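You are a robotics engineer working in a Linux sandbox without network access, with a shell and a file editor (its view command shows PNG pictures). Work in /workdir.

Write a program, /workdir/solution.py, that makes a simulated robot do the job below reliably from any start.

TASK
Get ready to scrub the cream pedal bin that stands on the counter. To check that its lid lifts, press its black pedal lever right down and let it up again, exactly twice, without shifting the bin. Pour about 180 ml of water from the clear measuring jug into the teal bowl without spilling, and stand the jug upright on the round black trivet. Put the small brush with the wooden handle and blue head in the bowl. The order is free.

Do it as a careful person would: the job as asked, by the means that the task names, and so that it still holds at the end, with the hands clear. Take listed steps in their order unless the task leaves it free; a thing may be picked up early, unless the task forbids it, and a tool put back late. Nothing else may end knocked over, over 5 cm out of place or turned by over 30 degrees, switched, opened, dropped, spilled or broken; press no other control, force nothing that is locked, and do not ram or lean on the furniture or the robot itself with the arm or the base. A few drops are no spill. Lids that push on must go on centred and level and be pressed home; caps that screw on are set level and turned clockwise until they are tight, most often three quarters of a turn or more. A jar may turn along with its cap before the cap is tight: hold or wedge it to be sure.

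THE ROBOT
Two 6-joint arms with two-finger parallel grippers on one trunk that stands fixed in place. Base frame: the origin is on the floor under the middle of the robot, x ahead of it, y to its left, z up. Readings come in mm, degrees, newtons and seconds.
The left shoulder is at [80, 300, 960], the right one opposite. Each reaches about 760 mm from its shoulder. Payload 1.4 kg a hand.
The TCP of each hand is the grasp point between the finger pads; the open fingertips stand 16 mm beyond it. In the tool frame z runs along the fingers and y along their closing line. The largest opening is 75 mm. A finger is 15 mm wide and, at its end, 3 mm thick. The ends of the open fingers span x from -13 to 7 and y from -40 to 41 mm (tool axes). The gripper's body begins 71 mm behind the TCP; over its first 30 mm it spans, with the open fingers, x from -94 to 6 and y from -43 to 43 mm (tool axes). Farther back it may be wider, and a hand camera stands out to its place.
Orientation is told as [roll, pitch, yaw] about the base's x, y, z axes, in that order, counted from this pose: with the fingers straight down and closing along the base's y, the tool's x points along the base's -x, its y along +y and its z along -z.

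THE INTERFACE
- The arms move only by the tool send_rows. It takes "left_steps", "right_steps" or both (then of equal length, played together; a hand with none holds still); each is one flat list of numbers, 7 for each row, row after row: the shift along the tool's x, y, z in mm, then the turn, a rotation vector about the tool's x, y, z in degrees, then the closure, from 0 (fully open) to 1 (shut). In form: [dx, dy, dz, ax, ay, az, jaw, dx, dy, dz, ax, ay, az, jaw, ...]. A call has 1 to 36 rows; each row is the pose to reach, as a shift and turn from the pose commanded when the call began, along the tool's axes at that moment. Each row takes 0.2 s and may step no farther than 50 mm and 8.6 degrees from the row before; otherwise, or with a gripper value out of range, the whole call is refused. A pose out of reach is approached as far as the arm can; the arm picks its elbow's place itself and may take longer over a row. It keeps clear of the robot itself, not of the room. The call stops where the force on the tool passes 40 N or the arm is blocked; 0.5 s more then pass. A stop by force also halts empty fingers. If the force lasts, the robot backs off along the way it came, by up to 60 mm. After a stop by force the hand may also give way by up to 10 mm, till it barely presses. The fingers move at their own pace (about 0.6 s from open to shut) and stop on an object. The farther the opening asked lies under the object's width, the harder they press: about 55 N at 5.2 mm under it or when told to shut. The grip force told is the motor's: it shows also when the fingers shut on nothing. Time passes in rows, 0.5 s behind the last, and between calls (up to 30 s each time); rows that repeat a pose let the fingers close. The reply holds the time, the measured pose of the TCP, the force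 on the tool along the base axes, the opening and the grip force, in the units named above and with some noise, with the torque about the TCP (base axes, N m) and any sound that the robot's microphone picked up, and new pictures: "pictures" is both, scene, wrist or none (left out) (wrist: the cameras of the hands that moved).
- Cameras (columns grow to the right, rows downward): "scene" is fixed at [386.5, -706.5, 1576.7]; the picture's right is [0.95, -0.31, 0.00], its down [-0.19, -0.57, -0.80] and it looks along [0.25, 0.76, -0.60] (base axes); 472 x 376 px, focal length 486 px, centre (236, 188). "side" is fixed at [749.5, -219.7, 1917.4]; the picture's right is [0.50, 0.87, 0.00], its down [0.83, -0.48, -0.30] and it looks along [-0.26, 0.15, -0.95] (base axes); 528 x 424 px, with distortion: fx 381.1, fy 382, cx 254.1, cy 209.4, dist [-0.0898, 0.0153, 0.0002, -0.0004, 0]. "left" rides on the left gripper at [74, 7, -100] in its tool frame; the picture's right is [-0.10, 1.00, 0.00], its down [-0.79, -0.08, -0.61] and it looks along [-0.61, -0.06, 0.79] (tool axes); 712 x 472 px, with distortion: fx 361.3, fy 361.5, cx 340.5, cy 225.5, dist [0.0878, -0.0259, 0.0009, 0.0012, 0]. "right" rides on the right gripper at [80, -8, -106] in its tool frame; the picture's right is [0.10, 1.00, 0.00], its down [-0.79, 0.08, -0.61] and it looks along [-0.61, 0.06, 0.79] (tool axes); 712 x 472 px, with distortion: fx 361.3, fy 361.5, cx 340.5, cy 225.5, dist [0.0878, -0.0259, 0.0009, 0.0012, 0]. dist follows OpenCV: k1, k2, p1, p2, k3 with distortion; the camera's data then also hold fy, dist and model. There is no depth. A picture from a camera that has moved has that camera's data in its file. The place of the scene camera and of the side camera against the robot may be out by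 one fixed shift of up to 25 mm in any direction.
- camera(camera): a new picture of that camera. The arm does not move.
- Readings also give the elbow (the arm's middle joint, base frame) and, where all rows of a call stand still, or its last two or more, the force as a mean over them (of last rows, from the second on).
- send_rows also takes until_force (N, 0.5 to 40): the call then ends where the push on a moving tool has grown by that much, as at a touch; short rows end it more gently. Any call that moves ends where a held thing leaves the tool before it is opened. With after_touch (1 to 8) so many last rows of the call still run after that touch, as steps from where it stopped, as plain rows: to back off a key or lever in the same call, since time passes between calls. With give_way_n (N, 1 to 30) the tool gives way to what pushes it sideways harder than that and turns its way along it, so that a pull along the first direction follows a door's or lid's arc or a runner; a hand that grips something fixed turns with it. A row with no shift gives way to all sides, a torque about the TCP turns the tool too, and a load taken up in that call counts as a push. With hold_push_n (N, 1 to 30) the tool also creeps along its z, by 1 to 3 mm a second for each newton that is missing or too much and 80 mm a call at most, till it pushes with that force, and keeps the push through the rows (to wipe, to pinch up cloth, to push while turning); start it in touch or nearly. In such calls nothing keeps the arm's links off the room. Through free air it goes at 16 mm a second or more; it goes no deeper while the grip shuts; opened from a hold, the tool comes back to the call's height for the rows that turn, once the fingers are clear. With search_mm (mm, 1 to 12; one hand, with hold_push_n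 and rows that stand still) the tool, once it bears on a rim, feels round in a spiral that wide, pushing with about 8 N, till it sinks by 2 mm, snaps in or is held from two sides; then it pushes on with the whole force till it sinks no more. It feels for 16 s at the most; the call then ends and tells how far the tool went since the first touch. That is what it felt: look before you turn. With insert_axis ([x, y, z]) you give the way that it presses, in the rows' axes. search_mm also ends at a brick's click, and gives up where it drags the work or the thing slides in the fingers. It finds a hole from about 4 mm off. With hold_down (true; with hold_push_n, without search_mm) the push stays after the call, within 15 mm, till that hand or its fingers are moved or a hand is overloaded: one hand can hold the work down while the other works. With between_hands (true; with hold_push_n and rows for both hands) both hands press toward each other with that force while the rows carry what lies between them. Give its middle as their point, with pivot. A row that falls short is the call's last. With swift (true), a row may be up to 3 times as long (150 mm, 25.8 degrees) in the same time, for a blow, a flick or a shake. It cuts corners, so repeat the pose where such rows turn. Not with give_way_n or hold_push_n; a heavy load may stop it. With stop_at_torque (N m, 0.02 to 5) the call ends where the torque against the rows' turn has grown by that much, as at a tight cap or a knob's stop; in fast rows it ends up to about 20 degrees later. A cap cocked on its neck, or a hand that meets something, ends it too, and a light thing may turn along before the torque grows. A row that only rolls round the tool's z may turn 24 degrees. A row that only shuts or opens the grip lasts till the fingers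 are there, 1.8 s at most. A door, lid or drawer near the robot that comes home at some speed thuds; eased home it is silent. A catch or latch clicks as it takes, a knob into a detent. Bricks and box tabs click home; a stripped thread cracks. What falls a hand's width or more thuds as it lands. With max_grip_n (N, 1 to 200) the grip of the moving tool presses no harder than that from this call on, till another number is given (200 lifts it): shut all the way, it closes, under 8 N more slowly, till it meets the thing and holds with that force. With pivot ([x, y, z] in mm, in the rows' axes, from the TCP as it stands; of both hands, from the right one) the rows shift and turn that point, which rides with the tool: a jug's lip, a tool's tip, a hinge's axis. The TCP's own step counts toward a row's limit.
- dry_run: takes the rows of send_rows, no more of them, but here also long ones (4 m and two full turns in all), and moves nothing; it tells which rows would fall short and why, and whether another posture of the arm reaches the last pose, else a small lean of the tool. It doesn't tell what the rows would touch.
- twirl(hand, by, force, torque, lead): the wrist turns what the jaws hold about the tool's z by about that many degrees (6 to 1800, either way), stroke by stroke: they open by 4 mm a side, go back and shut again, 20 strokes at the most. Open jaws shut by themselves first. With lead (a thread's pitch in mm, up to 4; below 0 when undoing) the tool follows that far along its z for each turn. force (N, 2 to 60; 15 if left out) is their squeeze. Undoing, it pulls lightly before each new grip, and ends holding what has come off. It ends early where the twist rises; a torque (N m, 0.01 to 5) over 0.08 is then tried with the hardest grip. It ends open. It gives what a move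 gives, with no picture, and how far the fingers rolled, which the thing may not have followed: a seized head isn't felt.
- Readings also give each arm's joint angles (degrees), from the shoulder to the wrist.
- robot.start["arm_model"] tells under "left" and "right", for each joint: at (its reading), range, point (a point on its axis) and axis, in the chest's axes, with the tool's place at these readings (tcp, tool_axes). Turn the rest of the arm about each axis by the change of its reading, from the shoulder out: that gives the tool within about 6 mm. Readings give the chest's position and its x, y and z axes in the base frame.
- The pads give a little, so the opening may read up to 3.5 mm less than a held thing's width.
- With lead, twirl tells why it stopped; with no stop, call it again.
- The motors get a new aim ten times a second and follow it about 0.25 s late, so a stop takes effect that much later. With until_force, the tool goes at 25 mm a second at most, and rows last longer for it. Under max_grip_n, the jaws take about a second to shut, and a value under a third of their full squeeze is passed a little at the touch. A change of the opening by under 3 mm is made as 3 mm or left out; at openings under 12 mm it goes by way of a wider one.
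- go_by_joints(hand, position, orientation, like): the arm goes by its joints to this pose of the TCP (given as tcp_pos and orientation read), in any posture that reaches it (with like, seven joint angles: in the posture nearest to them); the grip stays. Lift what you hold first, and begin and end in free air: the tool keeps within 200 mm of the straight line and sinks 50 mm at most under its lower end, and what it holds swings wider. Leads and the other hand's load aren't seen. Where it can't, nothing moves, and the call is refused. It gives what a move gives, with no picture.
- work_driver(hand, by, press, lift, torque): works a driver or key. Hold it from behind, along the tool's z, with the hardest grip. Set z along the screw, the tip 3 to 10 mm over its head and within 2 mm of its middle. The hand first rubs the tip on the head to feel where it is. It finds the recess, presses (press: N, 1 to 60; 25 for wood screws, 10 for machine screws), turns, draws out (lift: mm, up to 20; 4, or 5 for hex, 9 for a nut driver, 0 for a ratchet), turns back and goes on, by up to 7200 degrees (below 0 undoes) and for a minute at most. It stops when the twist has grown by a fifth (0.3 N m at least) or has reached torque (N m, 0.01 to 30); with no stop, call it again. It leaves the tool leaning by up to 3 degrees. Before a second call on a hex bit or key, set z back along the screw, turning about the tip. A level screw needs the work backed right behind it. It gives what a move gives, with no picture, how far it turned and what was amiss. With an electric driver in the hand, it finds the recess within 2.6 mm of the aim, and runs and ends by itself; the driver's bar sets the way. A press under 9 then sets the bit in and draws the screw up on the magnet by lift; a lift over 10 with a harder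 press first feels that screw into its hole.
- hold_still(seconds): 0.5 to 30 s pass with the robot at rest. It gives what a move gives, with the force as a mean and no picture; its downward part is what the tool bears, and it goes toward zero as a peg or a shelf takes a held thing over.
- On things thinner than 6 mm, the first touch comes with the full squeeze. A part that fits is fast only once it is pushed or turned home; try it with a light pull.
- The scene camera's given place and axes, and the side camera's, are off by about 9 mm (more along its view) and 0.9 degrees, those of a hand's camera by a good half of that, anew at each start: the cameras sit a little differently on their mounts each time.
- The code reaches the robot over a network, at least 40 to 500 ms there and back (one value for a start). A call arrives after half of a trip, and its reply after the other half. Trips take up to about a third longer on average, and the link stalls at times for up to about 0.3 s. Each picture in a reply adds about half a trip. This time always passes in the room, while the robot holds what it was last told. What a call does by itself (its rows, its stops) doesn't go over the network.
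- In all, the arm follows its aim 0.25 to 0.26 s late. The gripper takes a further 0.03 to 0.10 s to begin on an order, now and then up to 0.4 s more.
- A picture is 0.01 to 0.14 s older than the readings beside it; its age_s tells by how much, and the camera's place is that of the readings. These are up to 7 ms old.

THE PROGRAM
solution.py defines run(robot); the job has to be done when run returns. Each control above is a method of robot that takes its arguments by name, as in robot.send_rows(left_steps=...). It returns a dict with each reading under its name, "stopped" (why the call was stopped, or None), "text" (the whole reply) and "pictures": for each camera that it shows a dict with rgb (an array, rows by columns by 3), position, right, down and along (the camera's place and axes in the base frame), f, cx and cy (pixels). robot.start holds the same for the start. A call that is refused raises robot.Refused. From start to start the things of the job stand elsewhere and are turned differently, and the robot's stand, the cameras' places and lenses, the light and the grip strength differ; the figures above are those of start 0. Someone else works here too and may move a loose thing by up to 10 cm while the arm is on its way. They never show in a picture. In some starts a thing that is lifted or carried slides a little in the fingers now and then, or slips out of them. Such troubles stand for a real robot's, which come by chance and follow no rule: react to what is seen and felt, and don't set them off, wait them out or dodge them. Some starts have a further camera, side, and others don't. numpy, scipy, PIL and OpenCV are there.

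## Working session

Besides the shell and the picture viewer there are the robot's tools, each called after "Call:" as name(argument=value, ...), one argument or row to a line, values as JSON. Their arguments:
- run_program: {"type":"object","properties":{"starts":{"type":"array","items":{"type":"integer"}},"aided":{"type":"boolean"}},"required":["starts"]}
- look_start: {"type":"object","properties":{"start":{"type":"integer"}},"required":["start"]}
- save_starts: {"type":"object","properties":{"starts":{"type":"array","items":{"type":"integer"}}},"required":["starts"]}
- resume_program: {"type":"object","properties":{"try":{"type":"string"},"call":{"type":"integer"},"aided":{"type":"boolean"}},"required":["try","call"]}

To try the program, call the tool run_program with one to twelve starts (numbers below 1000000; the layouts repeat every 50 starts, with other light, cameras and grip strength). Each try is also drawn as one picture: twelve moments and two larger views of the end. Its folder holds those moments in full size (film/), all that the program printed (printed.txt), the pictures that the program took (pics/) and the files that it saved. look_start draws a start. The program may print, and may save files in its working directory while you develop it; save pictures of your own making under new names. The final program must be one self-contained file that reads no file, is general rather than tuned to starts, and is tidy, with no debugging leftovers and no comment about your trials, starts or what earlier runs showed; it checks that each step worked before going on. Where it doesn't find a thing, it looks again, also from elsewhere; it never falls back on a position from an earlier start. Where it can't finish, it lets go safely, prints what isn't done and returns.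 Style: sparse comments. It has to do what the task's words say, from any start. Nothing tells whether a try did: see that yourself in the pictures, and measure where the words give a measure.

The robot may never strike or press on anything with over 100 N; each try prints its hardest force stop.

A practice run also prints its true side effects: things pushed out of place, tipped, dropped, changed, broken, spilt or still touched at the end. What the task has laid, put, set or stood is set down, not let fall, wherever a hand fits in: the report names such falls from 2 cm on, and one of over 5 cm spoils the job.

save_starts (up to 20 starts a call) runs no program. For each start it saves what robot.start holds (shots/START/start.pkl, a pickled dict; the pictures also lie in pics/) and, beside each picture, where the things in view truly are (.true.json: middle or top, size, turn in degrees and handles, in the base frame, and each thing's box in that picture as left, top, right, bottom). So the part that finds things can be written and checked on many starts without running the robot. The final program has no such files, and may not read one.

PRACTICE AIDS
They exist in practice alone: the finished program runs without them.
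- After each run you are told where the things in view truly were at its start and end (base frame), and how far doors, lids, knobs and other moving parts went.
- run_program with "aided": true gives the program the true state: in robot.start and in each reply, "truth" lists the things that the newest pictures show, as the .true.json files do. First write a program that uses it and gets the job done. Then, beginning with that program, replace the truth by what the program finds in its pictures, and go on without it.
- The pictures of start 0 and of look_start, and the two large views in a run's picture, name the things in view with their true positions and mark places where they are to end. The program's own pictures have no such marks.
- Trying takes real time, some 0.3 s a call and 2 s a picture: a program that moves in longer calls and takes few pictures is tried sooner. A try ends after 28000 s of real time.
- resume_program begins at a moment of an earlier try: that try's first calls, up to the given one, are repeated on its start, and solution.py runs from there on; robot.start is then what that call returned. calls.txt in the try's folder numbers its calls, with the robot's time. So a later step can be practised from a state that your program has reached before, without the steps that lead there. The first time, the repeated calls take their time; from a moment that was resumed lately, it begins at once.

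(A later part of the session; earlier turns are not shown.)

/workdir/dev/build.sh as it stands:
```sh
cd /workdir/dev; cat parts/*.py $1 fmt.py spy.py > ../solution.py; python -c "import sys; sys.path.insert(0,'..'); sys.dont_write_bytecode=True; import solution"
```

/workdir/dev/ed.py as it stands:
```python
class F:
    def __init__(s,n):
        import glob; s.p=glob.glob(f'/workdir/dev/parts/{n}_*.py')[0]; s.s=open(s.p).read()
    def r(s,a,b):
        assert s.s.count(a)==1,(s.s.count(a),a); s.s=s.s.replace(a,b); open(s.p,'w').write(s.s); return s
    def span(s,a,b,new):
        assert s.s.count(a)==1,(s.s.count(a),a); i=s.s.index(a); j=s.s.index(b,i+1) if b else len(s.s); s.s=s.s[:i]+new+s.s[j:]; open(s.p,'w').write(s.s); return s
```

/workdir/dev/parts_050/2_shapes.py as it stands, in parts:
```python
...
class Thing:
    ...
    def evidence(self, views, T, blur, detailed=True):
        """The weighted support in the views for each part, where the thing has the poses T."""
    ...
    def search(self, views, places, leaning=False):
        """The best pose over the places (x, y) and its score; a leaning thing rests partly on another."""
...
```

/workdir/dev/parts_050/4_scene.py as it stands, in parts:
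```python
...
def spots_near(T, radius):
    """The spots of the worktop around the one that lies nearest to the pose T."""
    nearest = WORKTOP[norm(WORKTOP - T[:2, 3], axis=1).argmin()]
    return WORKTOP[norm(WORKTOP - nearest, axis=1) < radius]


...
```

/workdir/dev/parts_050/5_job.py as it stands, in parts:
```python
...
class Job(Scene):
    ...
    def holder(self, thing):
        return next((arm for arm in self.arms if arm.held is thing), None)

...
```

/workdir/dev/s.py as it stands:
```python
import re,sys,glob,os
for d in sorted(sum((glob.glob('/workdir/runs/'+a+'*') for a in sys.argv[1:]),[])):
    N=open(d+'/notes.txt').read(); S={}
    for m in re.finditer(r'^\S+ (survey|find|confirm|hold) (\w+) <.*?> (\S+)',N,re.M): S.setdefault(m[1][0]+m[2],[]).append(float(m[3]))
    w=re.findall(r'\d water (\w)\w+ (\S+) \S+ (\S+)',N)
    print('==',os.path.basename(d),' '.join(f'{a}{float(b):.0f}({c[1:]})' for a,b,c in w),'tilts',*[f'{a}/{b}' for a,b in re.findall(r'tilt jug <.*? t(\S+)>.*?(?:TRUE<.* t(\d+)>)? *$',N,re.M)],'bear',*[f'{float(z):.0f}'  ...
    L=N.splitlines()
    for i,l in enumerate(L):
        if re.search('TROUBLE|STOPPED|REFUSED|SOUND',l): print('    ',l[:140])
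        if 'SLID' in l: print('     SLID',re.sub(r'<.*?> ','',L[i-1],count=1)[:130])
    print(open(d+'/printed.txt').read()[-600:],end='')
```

View /workdir/view/a.png

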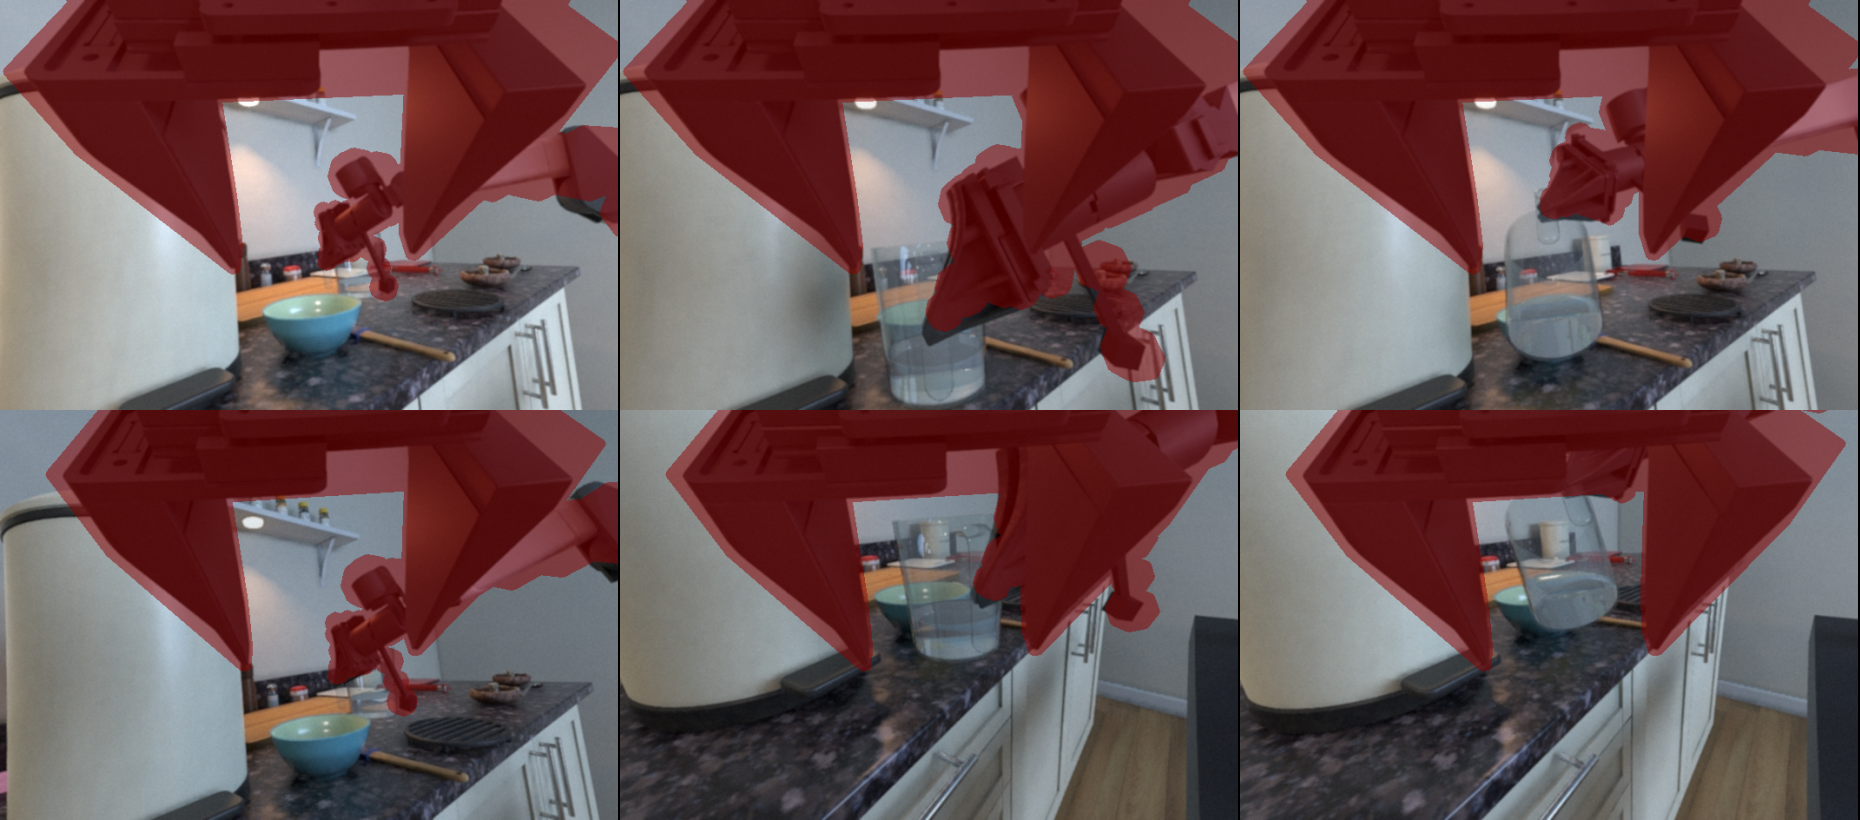

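```bash
cd /workdir/dev; python - <<'E'
from ed import F
f=F(4)
f.r('''        if score < thing.enough:
            T, score = thing.search([view], spots_near(thing.T, 130))
''','''        if score < thing.enough:
            # Seen through the held jug, a thing shows only faintly.
            stayed = score + 0.04 if self.holder(self.jug) else thing.evidence([view], thing.T, 0.7).mean()
            T, score = thing.search([view], spots_near(thing.T, 130))
''')
f.r('if thing.evidence([view], thing.T, 0.7).mean() > max(score - 0.05','if stayed > max(score - 0.05')
f.r('''    def solids(self, skip=()):''','''    def holder(self, thing):
        return next((arm for arm in self.arms if arm.held is thing), None)

    def solids(self, skip=()):''')
F(5).r('''    def holder(self, thing):
        return next((arm for arm in self.arms if arm.held is thing), None)

''','')
E
python mock.py "[0,5]" "[0,1]"; sh build.sh
```

```text
(no output)
```

Call:
run_program(
  starts=[503,511,517,524,527,531,534,533],
  aided=true,
)

```text
start 503: the program ran to its end; ended at 374 s after 200 calls; force stops 0; side effects: none; picture: runs/053_start503/film.png
truly, at the start (base frame, mm): pedal middle [570.0, 250.0, 954.0], turned to -0.0 degrees (shut 0.0, open 6.0); measuring jug middle [742.0, -189.0, 987.0], turned -85.0 degrees; teal bowl middle [630.0, 30.0, 949.0], turned -90.0 degrees; trivet top [547.0, -275.0, 933.0], turned 76.0 degrees; pastry brush middle [559.0, -88.0, 921.0], turned -3.0 degrees; trivet middle [547.0, -275.0, 924.0], turned 76.0 degrees; pedal bin middle [720.0, 250.0, 1087.0], turned -90.0 degrees; mushroom gills middle [571.0, -524.0, 940.0], turned -90.0 degrees; mushroom gills middle [563.0, -534.0, 940.0], turned -90.0 degrees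; mushroom gills middle [590.0, -521.0, 940.0], turned -90.0 degrees; mushroom gills middle [562.0, -556.0, 940.0], turned -90.0 degrees; front right burner knob middle [574.0, 620.0, 848.0], turned to 0.0 degrees (shut 0.0, open 190.0); mushroom gills middle [609.0, -524.0, 940.0], turned -90.0 degrees; mushroom gills middle [566.0, -572.0, 940.0], turned -90.0 degrees; portobello mushroom middle [590.0, -550.0, 933.0], turned -90.0 degrees; mushroom stem middle [590.0, -550.0, 951.0], turned -90.0 degrees
truly, at the end (base frame, mm): pedal middle [570.0, 250.0, 954.0], turned to -0.0 degrees (shut 0.0, open 6.0); measuring jug middle [558.0, -291.0, 1005.0], turned -72.0 degrees; teal bowl middle [630.0, 30.0, 949.0], turned -90.0 degrees; trivet top [547.0, -275.0, 933.0], turned 76.0 degrees; pastry brush middle [590.0, 54.0, 976.0], turned -30.0 degrees; mushroom gills middle [563.0, -534.0, 940.0], turned -90.0 degrees; mushroom gills middle [562.0, -556.0, 940.0], turned -90.0 degrees; mushroom gills middle [571.0, -524.0, 940.0], turned -90.0 degrees; mushroom gills middle [566.0, -572.0, 940.0], turned -90.0 degrees; mushroom gills middle [590.0, -521.0, 940.0], turned -90.0 degrees; trivet middle [547.0, -275.0, 924.0], turned 76.0 degrees; mushroom stem middle [590.0, -550.0, 951.0], turned -90.0 degrees; mushroom gills middle [578.0, -578.0, 940.0], turned -90.0 degrees; portobello mushroom middle [590.0, -550.0, 933.0], turned -90.0 degrees; mushroom gills middle [609.0, -524.0, 940.0], turned -90.0 degrees; mushroom gills middle [602.0, -578.0, 940.0], turned -90.0 degrees
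truly, parts that move: pedal turns from 0 (shut) to 6 (open) degrees: -0 at the start, -0 to 6.5 on the way, -0 at the end; front right burner knob turns from 0 (shut) to 190 (open) degrees: 0 at the start, 0 to 0 on the way, 0 at the end; pedal bin lid turns from 0 (shut) to 94 (open) degrees: -0 at the start, -0 to -0 on the way, -0 at the end; top kitchen unit drawer slides from 0 (shut) to 635 (open) mm: 0 at the start, 0 to 0 on the way, 0 at the end; second kitchen unit drawer slides from 0 (shut) to 635 (open) mm: 0 at the start, 0 to 0 on the way, 0 at the end
The bowl holds about 178 ml.

start 511: the program ran to its end; ended at 367 s after 147 calls; force stops 0; side effects: none; picture: runs/053_start511/film.png
truly, at the start (base frame, mm): pedal middle [520.0, 300.0, 954.0], turned to -0.0 degrees (shut 0.0, open 6.0); measuring jug middle [699.0, -132.0, 987.0], turned -90.0 degrees; teal bowl middle [580.0, 80.0, 949.0], turned -90.0 degrees; trivet top [534.0, -170.0, 933.0], turned -179.0 degrees; pastry brush middle [500.0, 2.0, 921.0], turned 0.0 degrees; trivet middle [534.0, -170.0, 924.0], turned -179.0 degrees; mushroom gills middle [513.0, -484.0, 940.0], turned -90.0 degrees; mushroom gills middle [521.0, -474.0, 940.0], turned -90.0 degrees; mushroom gills middle [512.0, -506.0, 940.0], turned -90.0 degrees; mushroom gills middle [540.0, -471.0, 940.0], turned -90.0 degrees; mushroom gills middle [516.0, -522.0, 940.0], turned -90.0 degrees; mushroom gills middle [559.0, -474.0, 940.0], turned -90.0 degrees; portobello mushroom middle [540.0, -500.0, 933.0], turned -90.0 degrees; mushroom stem middle [540.0, -500.0, 951.0], turned -90.0 degrees; mushroom gills middle [528.0, -528.0, 940.0], turned -90.0 degrees; mushroom gills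 middle [567.0, -484.0, 940.0], turned -90.0 degrees
truly, at the end (base frame, mm): pedal middle [520.0, 300.0, 954.0], turned to -0.0 degrees (shut 0.0, open 6.0); measuring jug middle [549.0, -186.0, 1005.0], turned -57.0 degrees; teal bowl middle [580.0, 80.0, 949.0], turned -90.0 degrees; trivet top [534.0, -170.0, 933.0], turned -179.0 degrees; pastry brush middle [538.0, 96.0, 978.0], turned -20.0 degrees; mushroom gills middle [513.0, -484.0, 940.0], turned -90.0 degrees; mushroom gills middle [512.0, -506.0, 940.0], turned -90.0 degrees; mushroom gills middle [521.0, -474.0, 940.0], turned -90.0 degrees; mushroom gills middle [516.0, -522.0, 940.0], turned -90.0 degrees; mushroom stem middle [540.0, -500.0, 951.0], turned -90.0 degrees; mushroom gills middle [540.0, -471.0, 940.0], turned -90.0 degrees; mushroom gills middle [528.0, -528.0, 940.0], turned -90.0 degrees; portobello mushroom middle [540.0, -500.0, 933.0], turned -90.0 degrees; mushroom gills middle [559.0, -474.0, 940.0], turned -90.0 degrees; mushroom gills middle [552.0, -528.0, 940.0], turned -90.0 degrees; mushroom gills middle [567.0, -484.0, 940.0], turned -90.0 degrees
truly, parts that move: pedal turns from 0 (shut) to 6 (open) degrees: -0 at the start, -0 to 6.5 on the way, -0 at the end; pedal bin lid turns from 0 (shut) to 94 (open) degrees: -0 at the start, -0 to -0 on the way, -0 at the end; top kitchen unit drawer slides from 0 (shut) to 635 (open) mm: 0 at the start, 0 to 0 on the way, 0 at the end
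The bowl holds about 191 ml.

start 517: the program ran to its end; ended at 374 s after 199 calls; force stops 0; side effects: none; picture: runs/053_start517/film.png
truly, at the start (base frame, mm): pedal middle [570.0, 250.0, 954.0], turned to -0.0 degrees (shut 0.0, open 6.0); measuring jug middle [728.0, -207.0, 987.0], turned -95.0 degrees; teal bowl middle [630.0, 30.0, 949.0], turned -90.0 degrees; trivet top [534.0, -174.0, 933.0], turned -1.0 degrees; pastry brush middle [550.0, -48.0, 921.0], turned 0.0 degrees; trivet middle [534.0, -174.0, 924.0], turned -1.0 degrees; pedal bin middle [720.0, 250.0, 1087.0], turned -90.0 degrees; mushroom gills middle [571.0, -524.0, 940.0], turned -90.0 degrees; mushroom gills middle [563.0, -534.0, 940.0], turned -90.0 degrees; mushroom gills middle [590.0, -521.0, 940.0], turned -90.0 degrees; mushroom gills middle [562.0, -556.0, 940.0], turned -90.0 degrees; front right burner knob middle [574.0, 620.0, 848.0], turned to 0.0 degrees (shut 0.0, open 190.0); mushroom gills middle [609.0, -524.0, 940.0], turned -90.0 degrees; mushroom gills middle [566.0, -572.0, 940.0], turned -90.0 degrees; portobello mushroom middle [590.0, -550.0, 933.0], turned -90.0 degrees; mushroom stem middle [590.0, -550.0, 951.0], turned -90.0 degrees
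truly, at the end (base frame, mm): pedal middle [570.0, 250.0, 954.0], turned to -0.0 degrees (shut 0.0, open 6.0); measuring jug middle [541.0, -197.0, 1005.0], turned -100.0 degrees; teal bowl middle [630.0, 30.0, 949.0], turned -90.0 degrees; trivet top [534.0, -174.0, 933.0], turned -1.0 degrees; pastry brush middle [592.0, 53.0, 977.0], turned -30.0 degrees; mushroom gills middle [563.0, -534.0, 940.0], turned -90.0 degrees; mushroom gills middle [562.0, -556.0, 940.0], turned -90.0 degrees; mushroom gills middle [571.0, -524.0, 940.0], turned -90.0 degrees; mushroom gills middle [566.0, -572.0, 940.0], turned -90.0 degrees; mushroom gills middle [590.0, -521.0, 940.0], turned -90.0 degrees; mushroom stem middle [590.0, -550.0, 951.0], turned -90.0 degrees; mushroom gills middle [578.0, -578.0, 940.0], turned -90.0 degrees; portobello mushroom middle [590.0, -550.0, 933.0], turned -90.0 degrees; mushroom gills middle [609.0, -524.0, 940.0], turned -90.0 degrees; mushroom gills middle [602.0, -578.0, 940.0], turned -90.0 degrees; mushroom gills middle [617.0, -534.0, 940.0], turned -90.0 degrees
truly, parts that move: pedal turns from 0 (shut) to 6 (open) degrees: -0 at the start, -0 to 6.5 on the way, -0 at the end; front right burner knob turns from 0 (shut) to 190 (open) degrees: 0 at the start, 0 to 0 on the way, 0 at the end; pedal bin lid turns from 0 (shut) to 94 (open) degrees: -0 at the start, -0 to -0 on the way, -0 at the end; top kitchen unit drawer slides from 0 (shut) to 635 (open) mm: 0 at the start, 0 to 0 on the way, 0 at the end; second kitchen unit drawer slides from 0 (shut) to 635 (open) mm: 0 at the start, 0 to 0 on the way, 0 at the end
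The bowl holds about 178 ml.

start 524: the program ran to its end; ended at 446 s after 196 calls; force stops 0; side effects: none; picture: runs/053_start524/film.png
truly, at the start (base frame, mm): pedal middle [520.0, 200.0, 954.0], turned to -0.0 degrees (shut 0.0, open 6.0); measuring jug middle [680.0, -215.0, 987.0], turned -90.0 degrees; teal bowl middle [580.0, -20.0, 949.0], turned -90.0 degrees; trivet top [500.0, -306.0, 933.0], turned -170.0 degrees; pastry brush middle [452.0, -22.0, 921.0], turned -83.0 degrees; trivet middle [500.0, -306.0, 924.0], turned -170.0 degrees; front right burner knob middle [524.0, 570.0, 848.0], turned to 0.0 degrees (shut 0.0, open 190.0); mushroom gills middle [521.0, -574.0, 940.0], turned -90.0 degrees; mushroom gills middle [513.0, -584.0, 940.0], turned -90.0 degrees; mushroom gills middle [540.0, -571.0, 940.0], turned -90.0 degrees; mushroom gills middle [512.0, -606.0, 940.0], turned -90.0 degrees; mushroom gills middle [559.0, -574.0, 940.0], turned -90.0 degrees; portobello mushroom middle [540.0, -600.0, 933.0], turned -90.0 degrees; mushroom stem middle [540.0, -600.0, 951.0], turned -90.0 degrees; mushroom gills middle [516.0, -622.0, 940.0], turned -90.0 degrees; pedal bin middle [670.0, 200.0, 1087.0], turned -90.0 degrees
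truly, at the end (base frame, mm): pedal middle [520.0, 200.0, 954.0], turned to -0.0 degrees (shut 0.0, open 6.0); measuring jug middle [512.0, -324.0, 1005.0], turned -61.0 degrees; teal bowl middle [580.0, -20.0, 949.0], turned -90.0 degrees; trivet top [500.0, -306.0, 933.0], turned -170.0 degrees; pastry brush middle [540.0, 0.0, 977.0], turned -29.0 degrees; trivet middle [500.0, -306.0, 924.0], turned -170.0 degrees; mushroom gills middle [513.0, -584.0, 940.0], turned -90.0 degrees; mushroom gills middle [521.0, -574.0, 940.0], turned -90.0 degrees; mushroom gills middle [512.0, -606.0, 940.0], turned -90.0 degrees; mushroom gills middle [540.0, -571.0, 940.0], turned -90.0 degrees; mushroom gills middle [516.0, -622.0, 940.0], turned -90.0 degrees; mushroom stem middle [540.0, -600.0, 951.0], turned -90.0 degrees; mushroom gills middle [559.0, -574.0, 940.0], turned -90.0 degrees; portobello mushroom middle [540.0, -600.0, 933.0], turned -90.0 degrees; mushroom gills middle [528.0, -628.0, 940.0], turned -90.0 degrees; mushroom gills middle [567.0, -584.0, 940.0], turned -90.0 degrees
truly, parts that move: pedal turns from 0 (shut) to 6 (open) degrees: -0 at the start, -0 to 6.5 on the way, -0 at the end; front right burner knob turns from 0 (shut) to 190 (open) degrees: 0 at the start, 0 to 0 on the way, 0 at the end; left pot cupboard door turns from 0 (shut) to 108 (open) degrees: 0 at the start, 0 to 0 on the way, 0 at the end; pedal bin lid turns from 0 (shut) to 94 (open) degrees: -0 at the start, -0 to -0 on the way, -0 at the end; top kitchen unit drawer slides from 0 (shut) to 635 (open) mm: 0 at the start, 0 to 0 on the way, 0 at the end; second kitchen unit drawer slides from 0 (shut) to 635 (open) mm: 0 at the start, 0 to 0 on the way, 0 at the end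; back right burner knob turns from 0 (shut) to 190 (open) degrees: 0 at the start, 0 to 0 on the way, 0 at the end
The bowl holds about 181 ml.

start 527: the program ran to its end; ended at 352 s after 145 calls; force stops 0; side effects: none; picture: runs/053_start527/film.png
truly, at the start (base frame, mm): pedal middle [420.0, 200.0, 954.0], turned to -0.0 degrees (shut 0.0, open 6.0); measuring jug middle [580.0, -215.0, 987.0], turned -90.0 degrees; teal bowl middle [480.0, -20.0, 949.0], turned -90.0 degrees; trivet top [397.0, -240.0, 933.0], turned -2.0 degrees; pastry brush middle [400.0, -98.0, 921.0], turned 0.0 degrees; mushroom gills middle [413.0, -584.0, 940.0], turned -90.0 degrees; mushroom gills middle [421.0, -574.0, 940.0], turned -90.0 degrees; mushroom gills middle [412.0, -606.0, 940.0], turned -90.0 degrees; mushroom gills middle [440.0, -571.0, 940.0], turned -90.0 degrees; mushroom gills middle [416.0, -622.0, 940.0], turned -90.0 degrees; mushroom stem middle [440.0, -600.0, 951.0], turned -90.0 degrees; mushroom gills middle [459.0, -574.0, 940.0], turned -90.0 degrees; portobello mushroom middle [440.0, -600.0, 933.0], turned -90.0 degrees; mushroom gills middle [428.0, -628.0, 940.0], turned -90.0 degrees; mushroom gills middle [467.0, -584.0, 940.0], turned -90.0 degrees; pedal bin middle [570.0, 200.0, 1087.0], turned -90.0 degrees
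truly, at the end (base frame, mm): pedal middle [420.0, 200.0, 954.0], turned to -0.0 degrees (shut 0.0, open 6.0); measuring jug middle [421.0, -251.0, 1005.0], turned -40.0 degrees; teal bowl middle [480.0, -20.0, 949.0], turned -90.0 degrees; trivet top [397.0, -240.0, 933.0], turned -2.0 degrees; pastry brush middle [446.0, 10.0, 978.0], turned -38.0 degrees; mushroom gills middle [413.0, -584.0, 940.0], turned -90.0 degrees; mushroom gills middle [421.0, -574.0, 940.0], turned -90.0 degrees; mushroom gills middle [412.0, -606.0, 940.0], turned -90.0 degrees; mushroom gills middle [440.0, -571.0, 940.0], turned -90.0 degrees; mushroom stem middle [440.0, -600.0, 951.0], turned -90.0 degrees; mushroom gills middle [416.0, -622.0, 940.0], turned -90.0 degrees; mushroom gills middle [459.0, -574.0, 940.0], turned -90.0 degrees; portobello mushroom middle [440.0, -600.0, 933.0], turned -90.0 degrees; mushroom gills middle [428.0, -628.0, 940.0], turned -90.0 degrees; mushroom gills middle [467.0, -584.0, 940.0], turned -90.0 degrees; trivet middle [397.0, -240.0, 924.0], turned -2.0 degrees
truly, parts that move: pedal turns from 0 (shut) to 6 (open) degrees: -0 at the start, -0 to 6.5 on the way, -0 at the end; pedal bin lid turns from 0 (shut) to 94 (open) degrees: -0 at the start, -0 to -0 on the way, -0 at the end; front right burner knob turns from 0 (shut) to 190 (open) degrees: 0 at the start, 0 to 0 on the way, 0 at the end; top kitchen unit drawer slides from 0 (shut) to 635 (open) mm: 0 at the start, 0 to 0 on the way, 0 at the end; kitchen timer dial turns from 0 (shut) to 355 (open) degrees: 0 at the start, 0 to 0 on the way, 0 at the end
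The bowl holds about 176 ml.

start 531: the program ran to its end; ended at 383 s after 156 calls; force stops 0; side effects: none; picture: runs/053_start531/film.png
truly, at the start (base frame, mm): pedal middle [570.0, 250.0, 954.0], turned to -0.0 degrees (shut 0.0, open 6.0); measuring jug middle [732.0, -271.0, 987.0], turned -87.0 degrees; teal bowl middle [630.0, 30.0, 949.0], turned -90.0 degrees; trivet top [540.0, -290.0, 933.0], turned -102.0 degrees; pastry brush middle [550.0, -48.0, 921.0], turned 0.0 degrees; trivet middle [540.0, -290.0, 924.0], turned -102.0 degrees; pedal bin middle [720.0, 250.0, 1087.0], turned -90.0 degrees; mushroom gills middle [571.0, -524.0, 940.0], turned -90.0 degrees; mushroom gills middle [563.0, -534.0, 940.0], turned -90.0 degrees; mushroom gills middle [590.0, -521.0, 940.0], turned -90.0 degrees; mushroom gills middle [562.0, -556.0, 940.0], turned -90.0 degrees; front right burner knob middle [574.0, 620.0, 848.0], turned to 0.0 degrees (shut 0.0, open 190.0); mushroom gills middle [609.0, -524.0, 940.0], turned -90.0 degrees; mushroom gills middle [566.0, -572.0, 940.0], turned -90.0 degrees; portobello mushroom middle [590.0, -550.0, 933.0], turned -90.0 degrees; mushroom stem middle [590.0, -550.0, 951.0], turned -90.0 degrees
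truly, at the end (base frame, mm): pedal middle [570.0, 250.0, 954.0], turned to -0.0 degrees (shut 0.0, open 6.0); measuring jug middle [544.0, -306.0, 1005.0], turned -89.0 degrees; teal bowl middle [581.0, 49.0, 949.0], turned -88.0 degrees; trivet top [540.0, -290.0, 933.0], turned -102.0 degrees; pastry brush middle [542.0, 73.0, 976.0], turned -30.0 degrees; mushroom gills middle [563.0, -534.0, 940.0], turned -90.0 degrees; mushroom gills middle [562.0, -556.0, 940.0], turned -90.0 degrees; mushroom gills middle [571.0, -524.0, 940.0], turned -90.0 degrees; trivet middle [540.0, -290.0, 924.0], turned -102.0 degrees; mushroom gills middle [566.0, -572.0, 940.0], turned -90.0 degrees; mushroom gills middle [590.0, -521.0, 940.0], turned -90.0 degrees; mushroom stem middle [590.0, -550.0, 951.0], turned -90.0 degrees; mushroom gills middle [578.0, -578.0, 940.0], turned -90.0 degrees; portobello mushroom middle [590.0, -550.0, 933.0], turned -90.0 degrees; mushroom gills middle [609.0, -524.0, 940.0], turned -90.0 degrees; mushroom gills middle [602.0, -578.0, 940.0], turned -90.0 degrees
truly, parts that move: pedal turns from 0 (shut) to 6 (open) degrees: -0 at the start, -0 to 6.5 on the way, -0 at the end; front right burner knob turns from 0 (shut) to 190 (open) degrees: 0 at the start, 0 to 0 on the way, 0 at the end; pedal bin lid turns from 0 (shut) to 94 (open) degrees: -0 at the start, -0 to -0 on the way, -0 at the end; top kitchen unit drawer slides from 0 (shut) to 635 (open) mm: 0 at the start, 0 to 0 on the way, 0 at the end; second kitchen unit drawer slides from 0 (shut) to 635 (open) mm: 0 at the start, 0 to 0 on the way, 0 at the end
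The bowl holds about 186 ml.

start 534: the program ran to its end; ended at 399 s after 173 calls; force stops 0; side effects: none; picture: runs/053_start534/film.png
truly, at the start (base frame, mm): pedal middle [520.0, 200.0, 954.0], turned to -0.0 degrees (shut 0.0, open 6.0); measuring jug middle [680.0, -215.0, 987.0], turned -90.0 degrees; teal bowl middle [580.0, -20.0, 949.0], turned -90.0 degrees; trivet top [501.0, -220.0, 933.0], turned 1.0 degrees; pastry brush middle [500.0, -98.0, 921.0], turned 0.0 degrees; trivet middle [501.0, -220.0, 924.0], turned 1.0 degrees; front right burner knob middle [524.0, 570.0, 848.0], turned to 0.0 degrees (shut 0.0, open 190.0); mushroom gills middle [521.0, -574.0, 940.0], turned -90.0 degrees; mushroom gills middle [513.0, -584.0, 940.0], turned -90.0 degrees; mushroom gills middle [540.0, -571.0, 940.0], turned -90.0 degrees; mushroom gills middle [512.0, -606.0, 940.0], turned -90.0 degrees; mushroom gills middle [559.0, -574.0, 940.0], turned -90.0 degrees; portobello mushroom middle [540.0, -600.0, 933.0], turned -90.0 degrees; mushroom stem middle [540.0, -600.0, 951.0], turned -90.0 degrees; mushroom gills middle [516.0, -622.0, 940.0], turned -90.0 degrees; pedal bin middle [670.0, 200.0, 1087.0], turned -90.0 degrees
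truly, at the end (base frame, mm): pedal middle [520.0, 200.0, 954.0], turned to -0.0 degrees (shut 0.0, open 6.0); measuring jug middle [513.0, -246.0, 1005.0], turned -100.0 degrees; teal bowl middle [580.0, -20.0, 949.0], turned -90.0 degrees; trivet top [501.0, -220.0, 933.0], turned 1.0 degrees; pastry brush middle [540.0, -44.0, 976.0], turned 30.0 degrees; mushroom gills middle [513.0, -584.0, 940.0], turned -90.0 degrees; mushroom gills middle [521.0, -574.0, 940.0], turned -90.0 degrees; mushroom gills middle [512.0, -606.0, 940.0], turned -90.0 degrees; mushroom gills middle [540.0, -571.0, 940.0], turned -90.0 degrees; mushroom gills middle [516.0, -622.0, 940.0], turned -90.0 degrees; mushroom stem middle [540.0, -600.0, 951.0], turned -90.0 degrees; portobello mushroom middle [540.0, -600.0, 933.0], turned -90.0 degrees; mushroom gills middle [559.0, -574.0, 940.0], turned -90.0 degrees; front right burner knob middle [524.0, 570.0, 848.0], turned to 0.0 degrees (shut 0.0, open 190.0); mushroom gills middle [528.0, -628.0, 940.0], turned -90.0 degrees; trivet middle [501.0, -220.0, 924.0], turned 1.0 degrees
truly, parts that move: pedal turns from 0 (shut) to 6 (open) degrees: -0 at the start, -0 to 6.5 on the way, -0 at the end; front right burner knob turns from 0 (shut) to 190 (open) degrees: 0 at the start, 0 to 0 on the way, 0 at the end; pedal bin lid turns from 0 (shut) to 94 (open) degrees: -0 at the start, -0 to -0 on the way, -0 at the end; top kitchen unit drawer slides from 0 (shut) to 635 (open) mm: 0 at the start, 0 to 0 on the way, 0 at the end; second kitchen unit drawer slides from 0 (shut) to 635 (open) mm: 0 at the start, 0 to 0 on the way, 0 at the end; back right burner knob turns from 0 (shut) to 190 (open) degrees: 0 at the start, 0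 to 0 on the way, 0 at the end
The bowl holds about 172 ml.

start 533: the program ran to its end; ended at 538 s after 300 calls; force stops 0; side effects: none; picture: runs/053_start533/film.png
truly, at the start (base frame, mm): pedal middle [520.0, 300.0, 954.0], turned to -0.0 degrees (shut 0.0, open 6.0); measuring jug middle [696.0, -131.0, 987.0], turned 87.0 degrees; teal bowl middle [580.0, 80.0, 949.0], turned -90.0 degrees; trivet top [511.0, -261.0, 933.0], turned -1.0 degrees; pastry brush middle [500.0, 2.0, 921.0], turned 0.0 degrees; trivet middle [511.0, -261.0, 924.0], turned -1.0 degrees; mushroom gills middle [513.0, -484.0, 940.0], turned -90.0 degrees; mushroom gills middle [521.0, -474.0, 940.0], turned -90.0 degrees; mushroom gills middle [512.0, -506.0, 940.0], turned -90.0 degrees; mushroom gills middle [540.0, -471.0, 940.0], turned -90.0 degrees; mushroom gills middle [516.0, -522.0, 940.0], turned -90.0 degrees; mushroom gills middle [559.0, -474.0, 940.0], turned -90.0 degrees; portobello mushroom middle [540.0, -500.0, 933.0], turned -90.0 degrees; mushroom stem middle [540.0, -500.0, 951.0], turned -90.0 degrees; mushroom gills middle [528.0, -528.0, 940.0], turned -90.0 degrees; mushroom gills middle [567.0, -484.0, 940.0], turned -90.0 degrees
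truly, at the end (base frame, mm): pedal middle [520.0, 300.0, 954.0], turned to -0.0 degrees (shut 0.0, open 6.0); measuring jug middle [505.0, -254.0, 1005.0], turned 139.0 degrees; teal bowl middle [580.0, 80.0, 949.0], turned -90.0 degrees; trivet top [511.0, -261.0, 933.0], turned -1.0 degrees; pastry brush middle [538.0, 95.0, 978.0], turned -20.0 degrees; mushroom gills middle [513.0, -484.0, 940.0], turned -90.0 degrees; mushroom gills middle [512.0, -506.0, 940.0], turned -90.0 degrees; mushroom gills middle [521.0, -474.0, 940.0], turned -90.0 degrees; mushroom gills middle [516.0, -522.0, 940.0], turned -90.0 degrees; mushroom stem middle [540.0, -500.0, 951.0], turned -90.0 degrees; mushroom gills middle [540.0, -471.0, 940.0], turned -90.0 degrees; mushroom gills middle [528.0, -528.0, 940.0], turned -90.0 degrees; portobello mushroom middle [540.0, -500.0, 933.0], turned -90.0 degrees; mushroom gills middle [559.0, -474.0, 940.0], turned -90.0 degrees; mushroom gills middle [552.0, -528.0, 940.0], turned -90.0 degrees; mushroom gills middle [567.0, -484.0, 940.0], turned -90.0 degrees
truly, parts that move: pedal turns from 0 (shut) to 6 (open) degrees: -0 at the start, -0 to 6.5 on the way, -0 at the end; pedal bin lid turns from 0 (shut) to 94 (open) degrees: -0 at the start, -0 to -0 on the way, -0 at the end; top kitchen unit drawer slides from 0 (shut) to 635 (open) mm: 0 at the start, 0 to 0 on the way, 0 at the end; front right burner knob turns from 0 (shut) to 190 (open) degrees: 0 at the start, 0 to 0 on the way, 0 at the end; second kitchen unit drawer slides from 0 (shut) to 635 (open) mm: 0 at the start, 0 to 0 on the way, 0 at the end
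The bowl holds about 178 ml.
```

```bash
cd /workdir && python dev/s.py 053 2>&1 | head -150
```

```text
== 053_start503 j280(.33) j106(.32) b178(.49) tilts 70.7/71 72.5/73 bear -2 -30 7 -2 -29 7 low: hjug0.27 hbrush0.25 cpu 98 time 373.8 
The bowl holds about 178 ml.
== 053_start511 j284(.32) j103(.30) b191(.56) tilts 70.2/71 72.2/73 bear -3 -30 6 -2 -30 7 low: hjug0.26 cpu 92 time 366.7 
     SLID 88/26 hold jug 0.28 0.20 [-0.58 -3.3 -2.0] [-5.0 0.22 1.3] TRUE<542 -171 959 y119 t2>
The bowl holds about 191 ml.
== 053_start517 j228(.31) j59(.32) b178(.47) tilts 75.3/76 78.0/78 bear -2 -30 7 -2 -30 8 low: hjug0.28 hbrush0.28 cpu 94 time 373.6 
     SLID 136/26 hold jug 0.33 0.13 [0.20 -1.0 -8.6] [2.3 -0.11 -0.13] TRUE<541 -181 956 y80 t2>
The bowl holds about 178 ml.
== 053_start524 j261(.29) j79(.34) b181(.53) tilts 72.0/73 74.6/75 bear -3 -30 7 -3 -30 7 low: hjug0.25 cpu 99 time 446.2 
The bowl holds about 181 ml.
== 053_start527 j258(.31) j85(.32) b176(.59) tilts 72.0/72 74.9/75 bear -1 -28 10 -1 -28 9 low: hjug0.26 cpu 97 time 352.2 
     SLID 126/40 hold brush 0.34 0 [-1.2 -0.29 -1.3] [-0.23 3.6 1.9] TRUE<467 -127 994 y-12 t4>
The bowl holds about 176 ml.
== 053_start531 j237(.29) j60(.27) b186(.55) tilts 74.3/75 77.2/78 bear -2 -29 7 -1 -29 9 low: hjug0.24 hbrush0.27 cpu 96 time 382.5 
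The bowl holds about 186 ml.
== 053_start533 j275(.34) j99(.28) b178(.57) tilts 71.3/72 72.7/73 bear -2 -29 8 -2 -30 7 low: fjug0.22 cpu 116 time 537.7 
The bowl holds about 178 ml.
== 053_start534 j237(.29) j63(.35) b172(.52) tilts 74.5/75 77.0/77 bear -2 -29 7 -2 -29 8 low: hjug0.26 cbrush0.21 cpu 108 time 399.1 
     SLID 88/26 hold jug 0.29 0.23 [0.10 0.10 -6.1] [0.42 -0.75 2.1] TRUE<504 -222 964 y89 t0>
     125/39 TROUBLE the brush is no longer where it was 
The bowl holds about 172 ml.
```

```bash
cd /workdir && ls
```

```text
dev
pics
runs
shots
solution.py
start0
view
```

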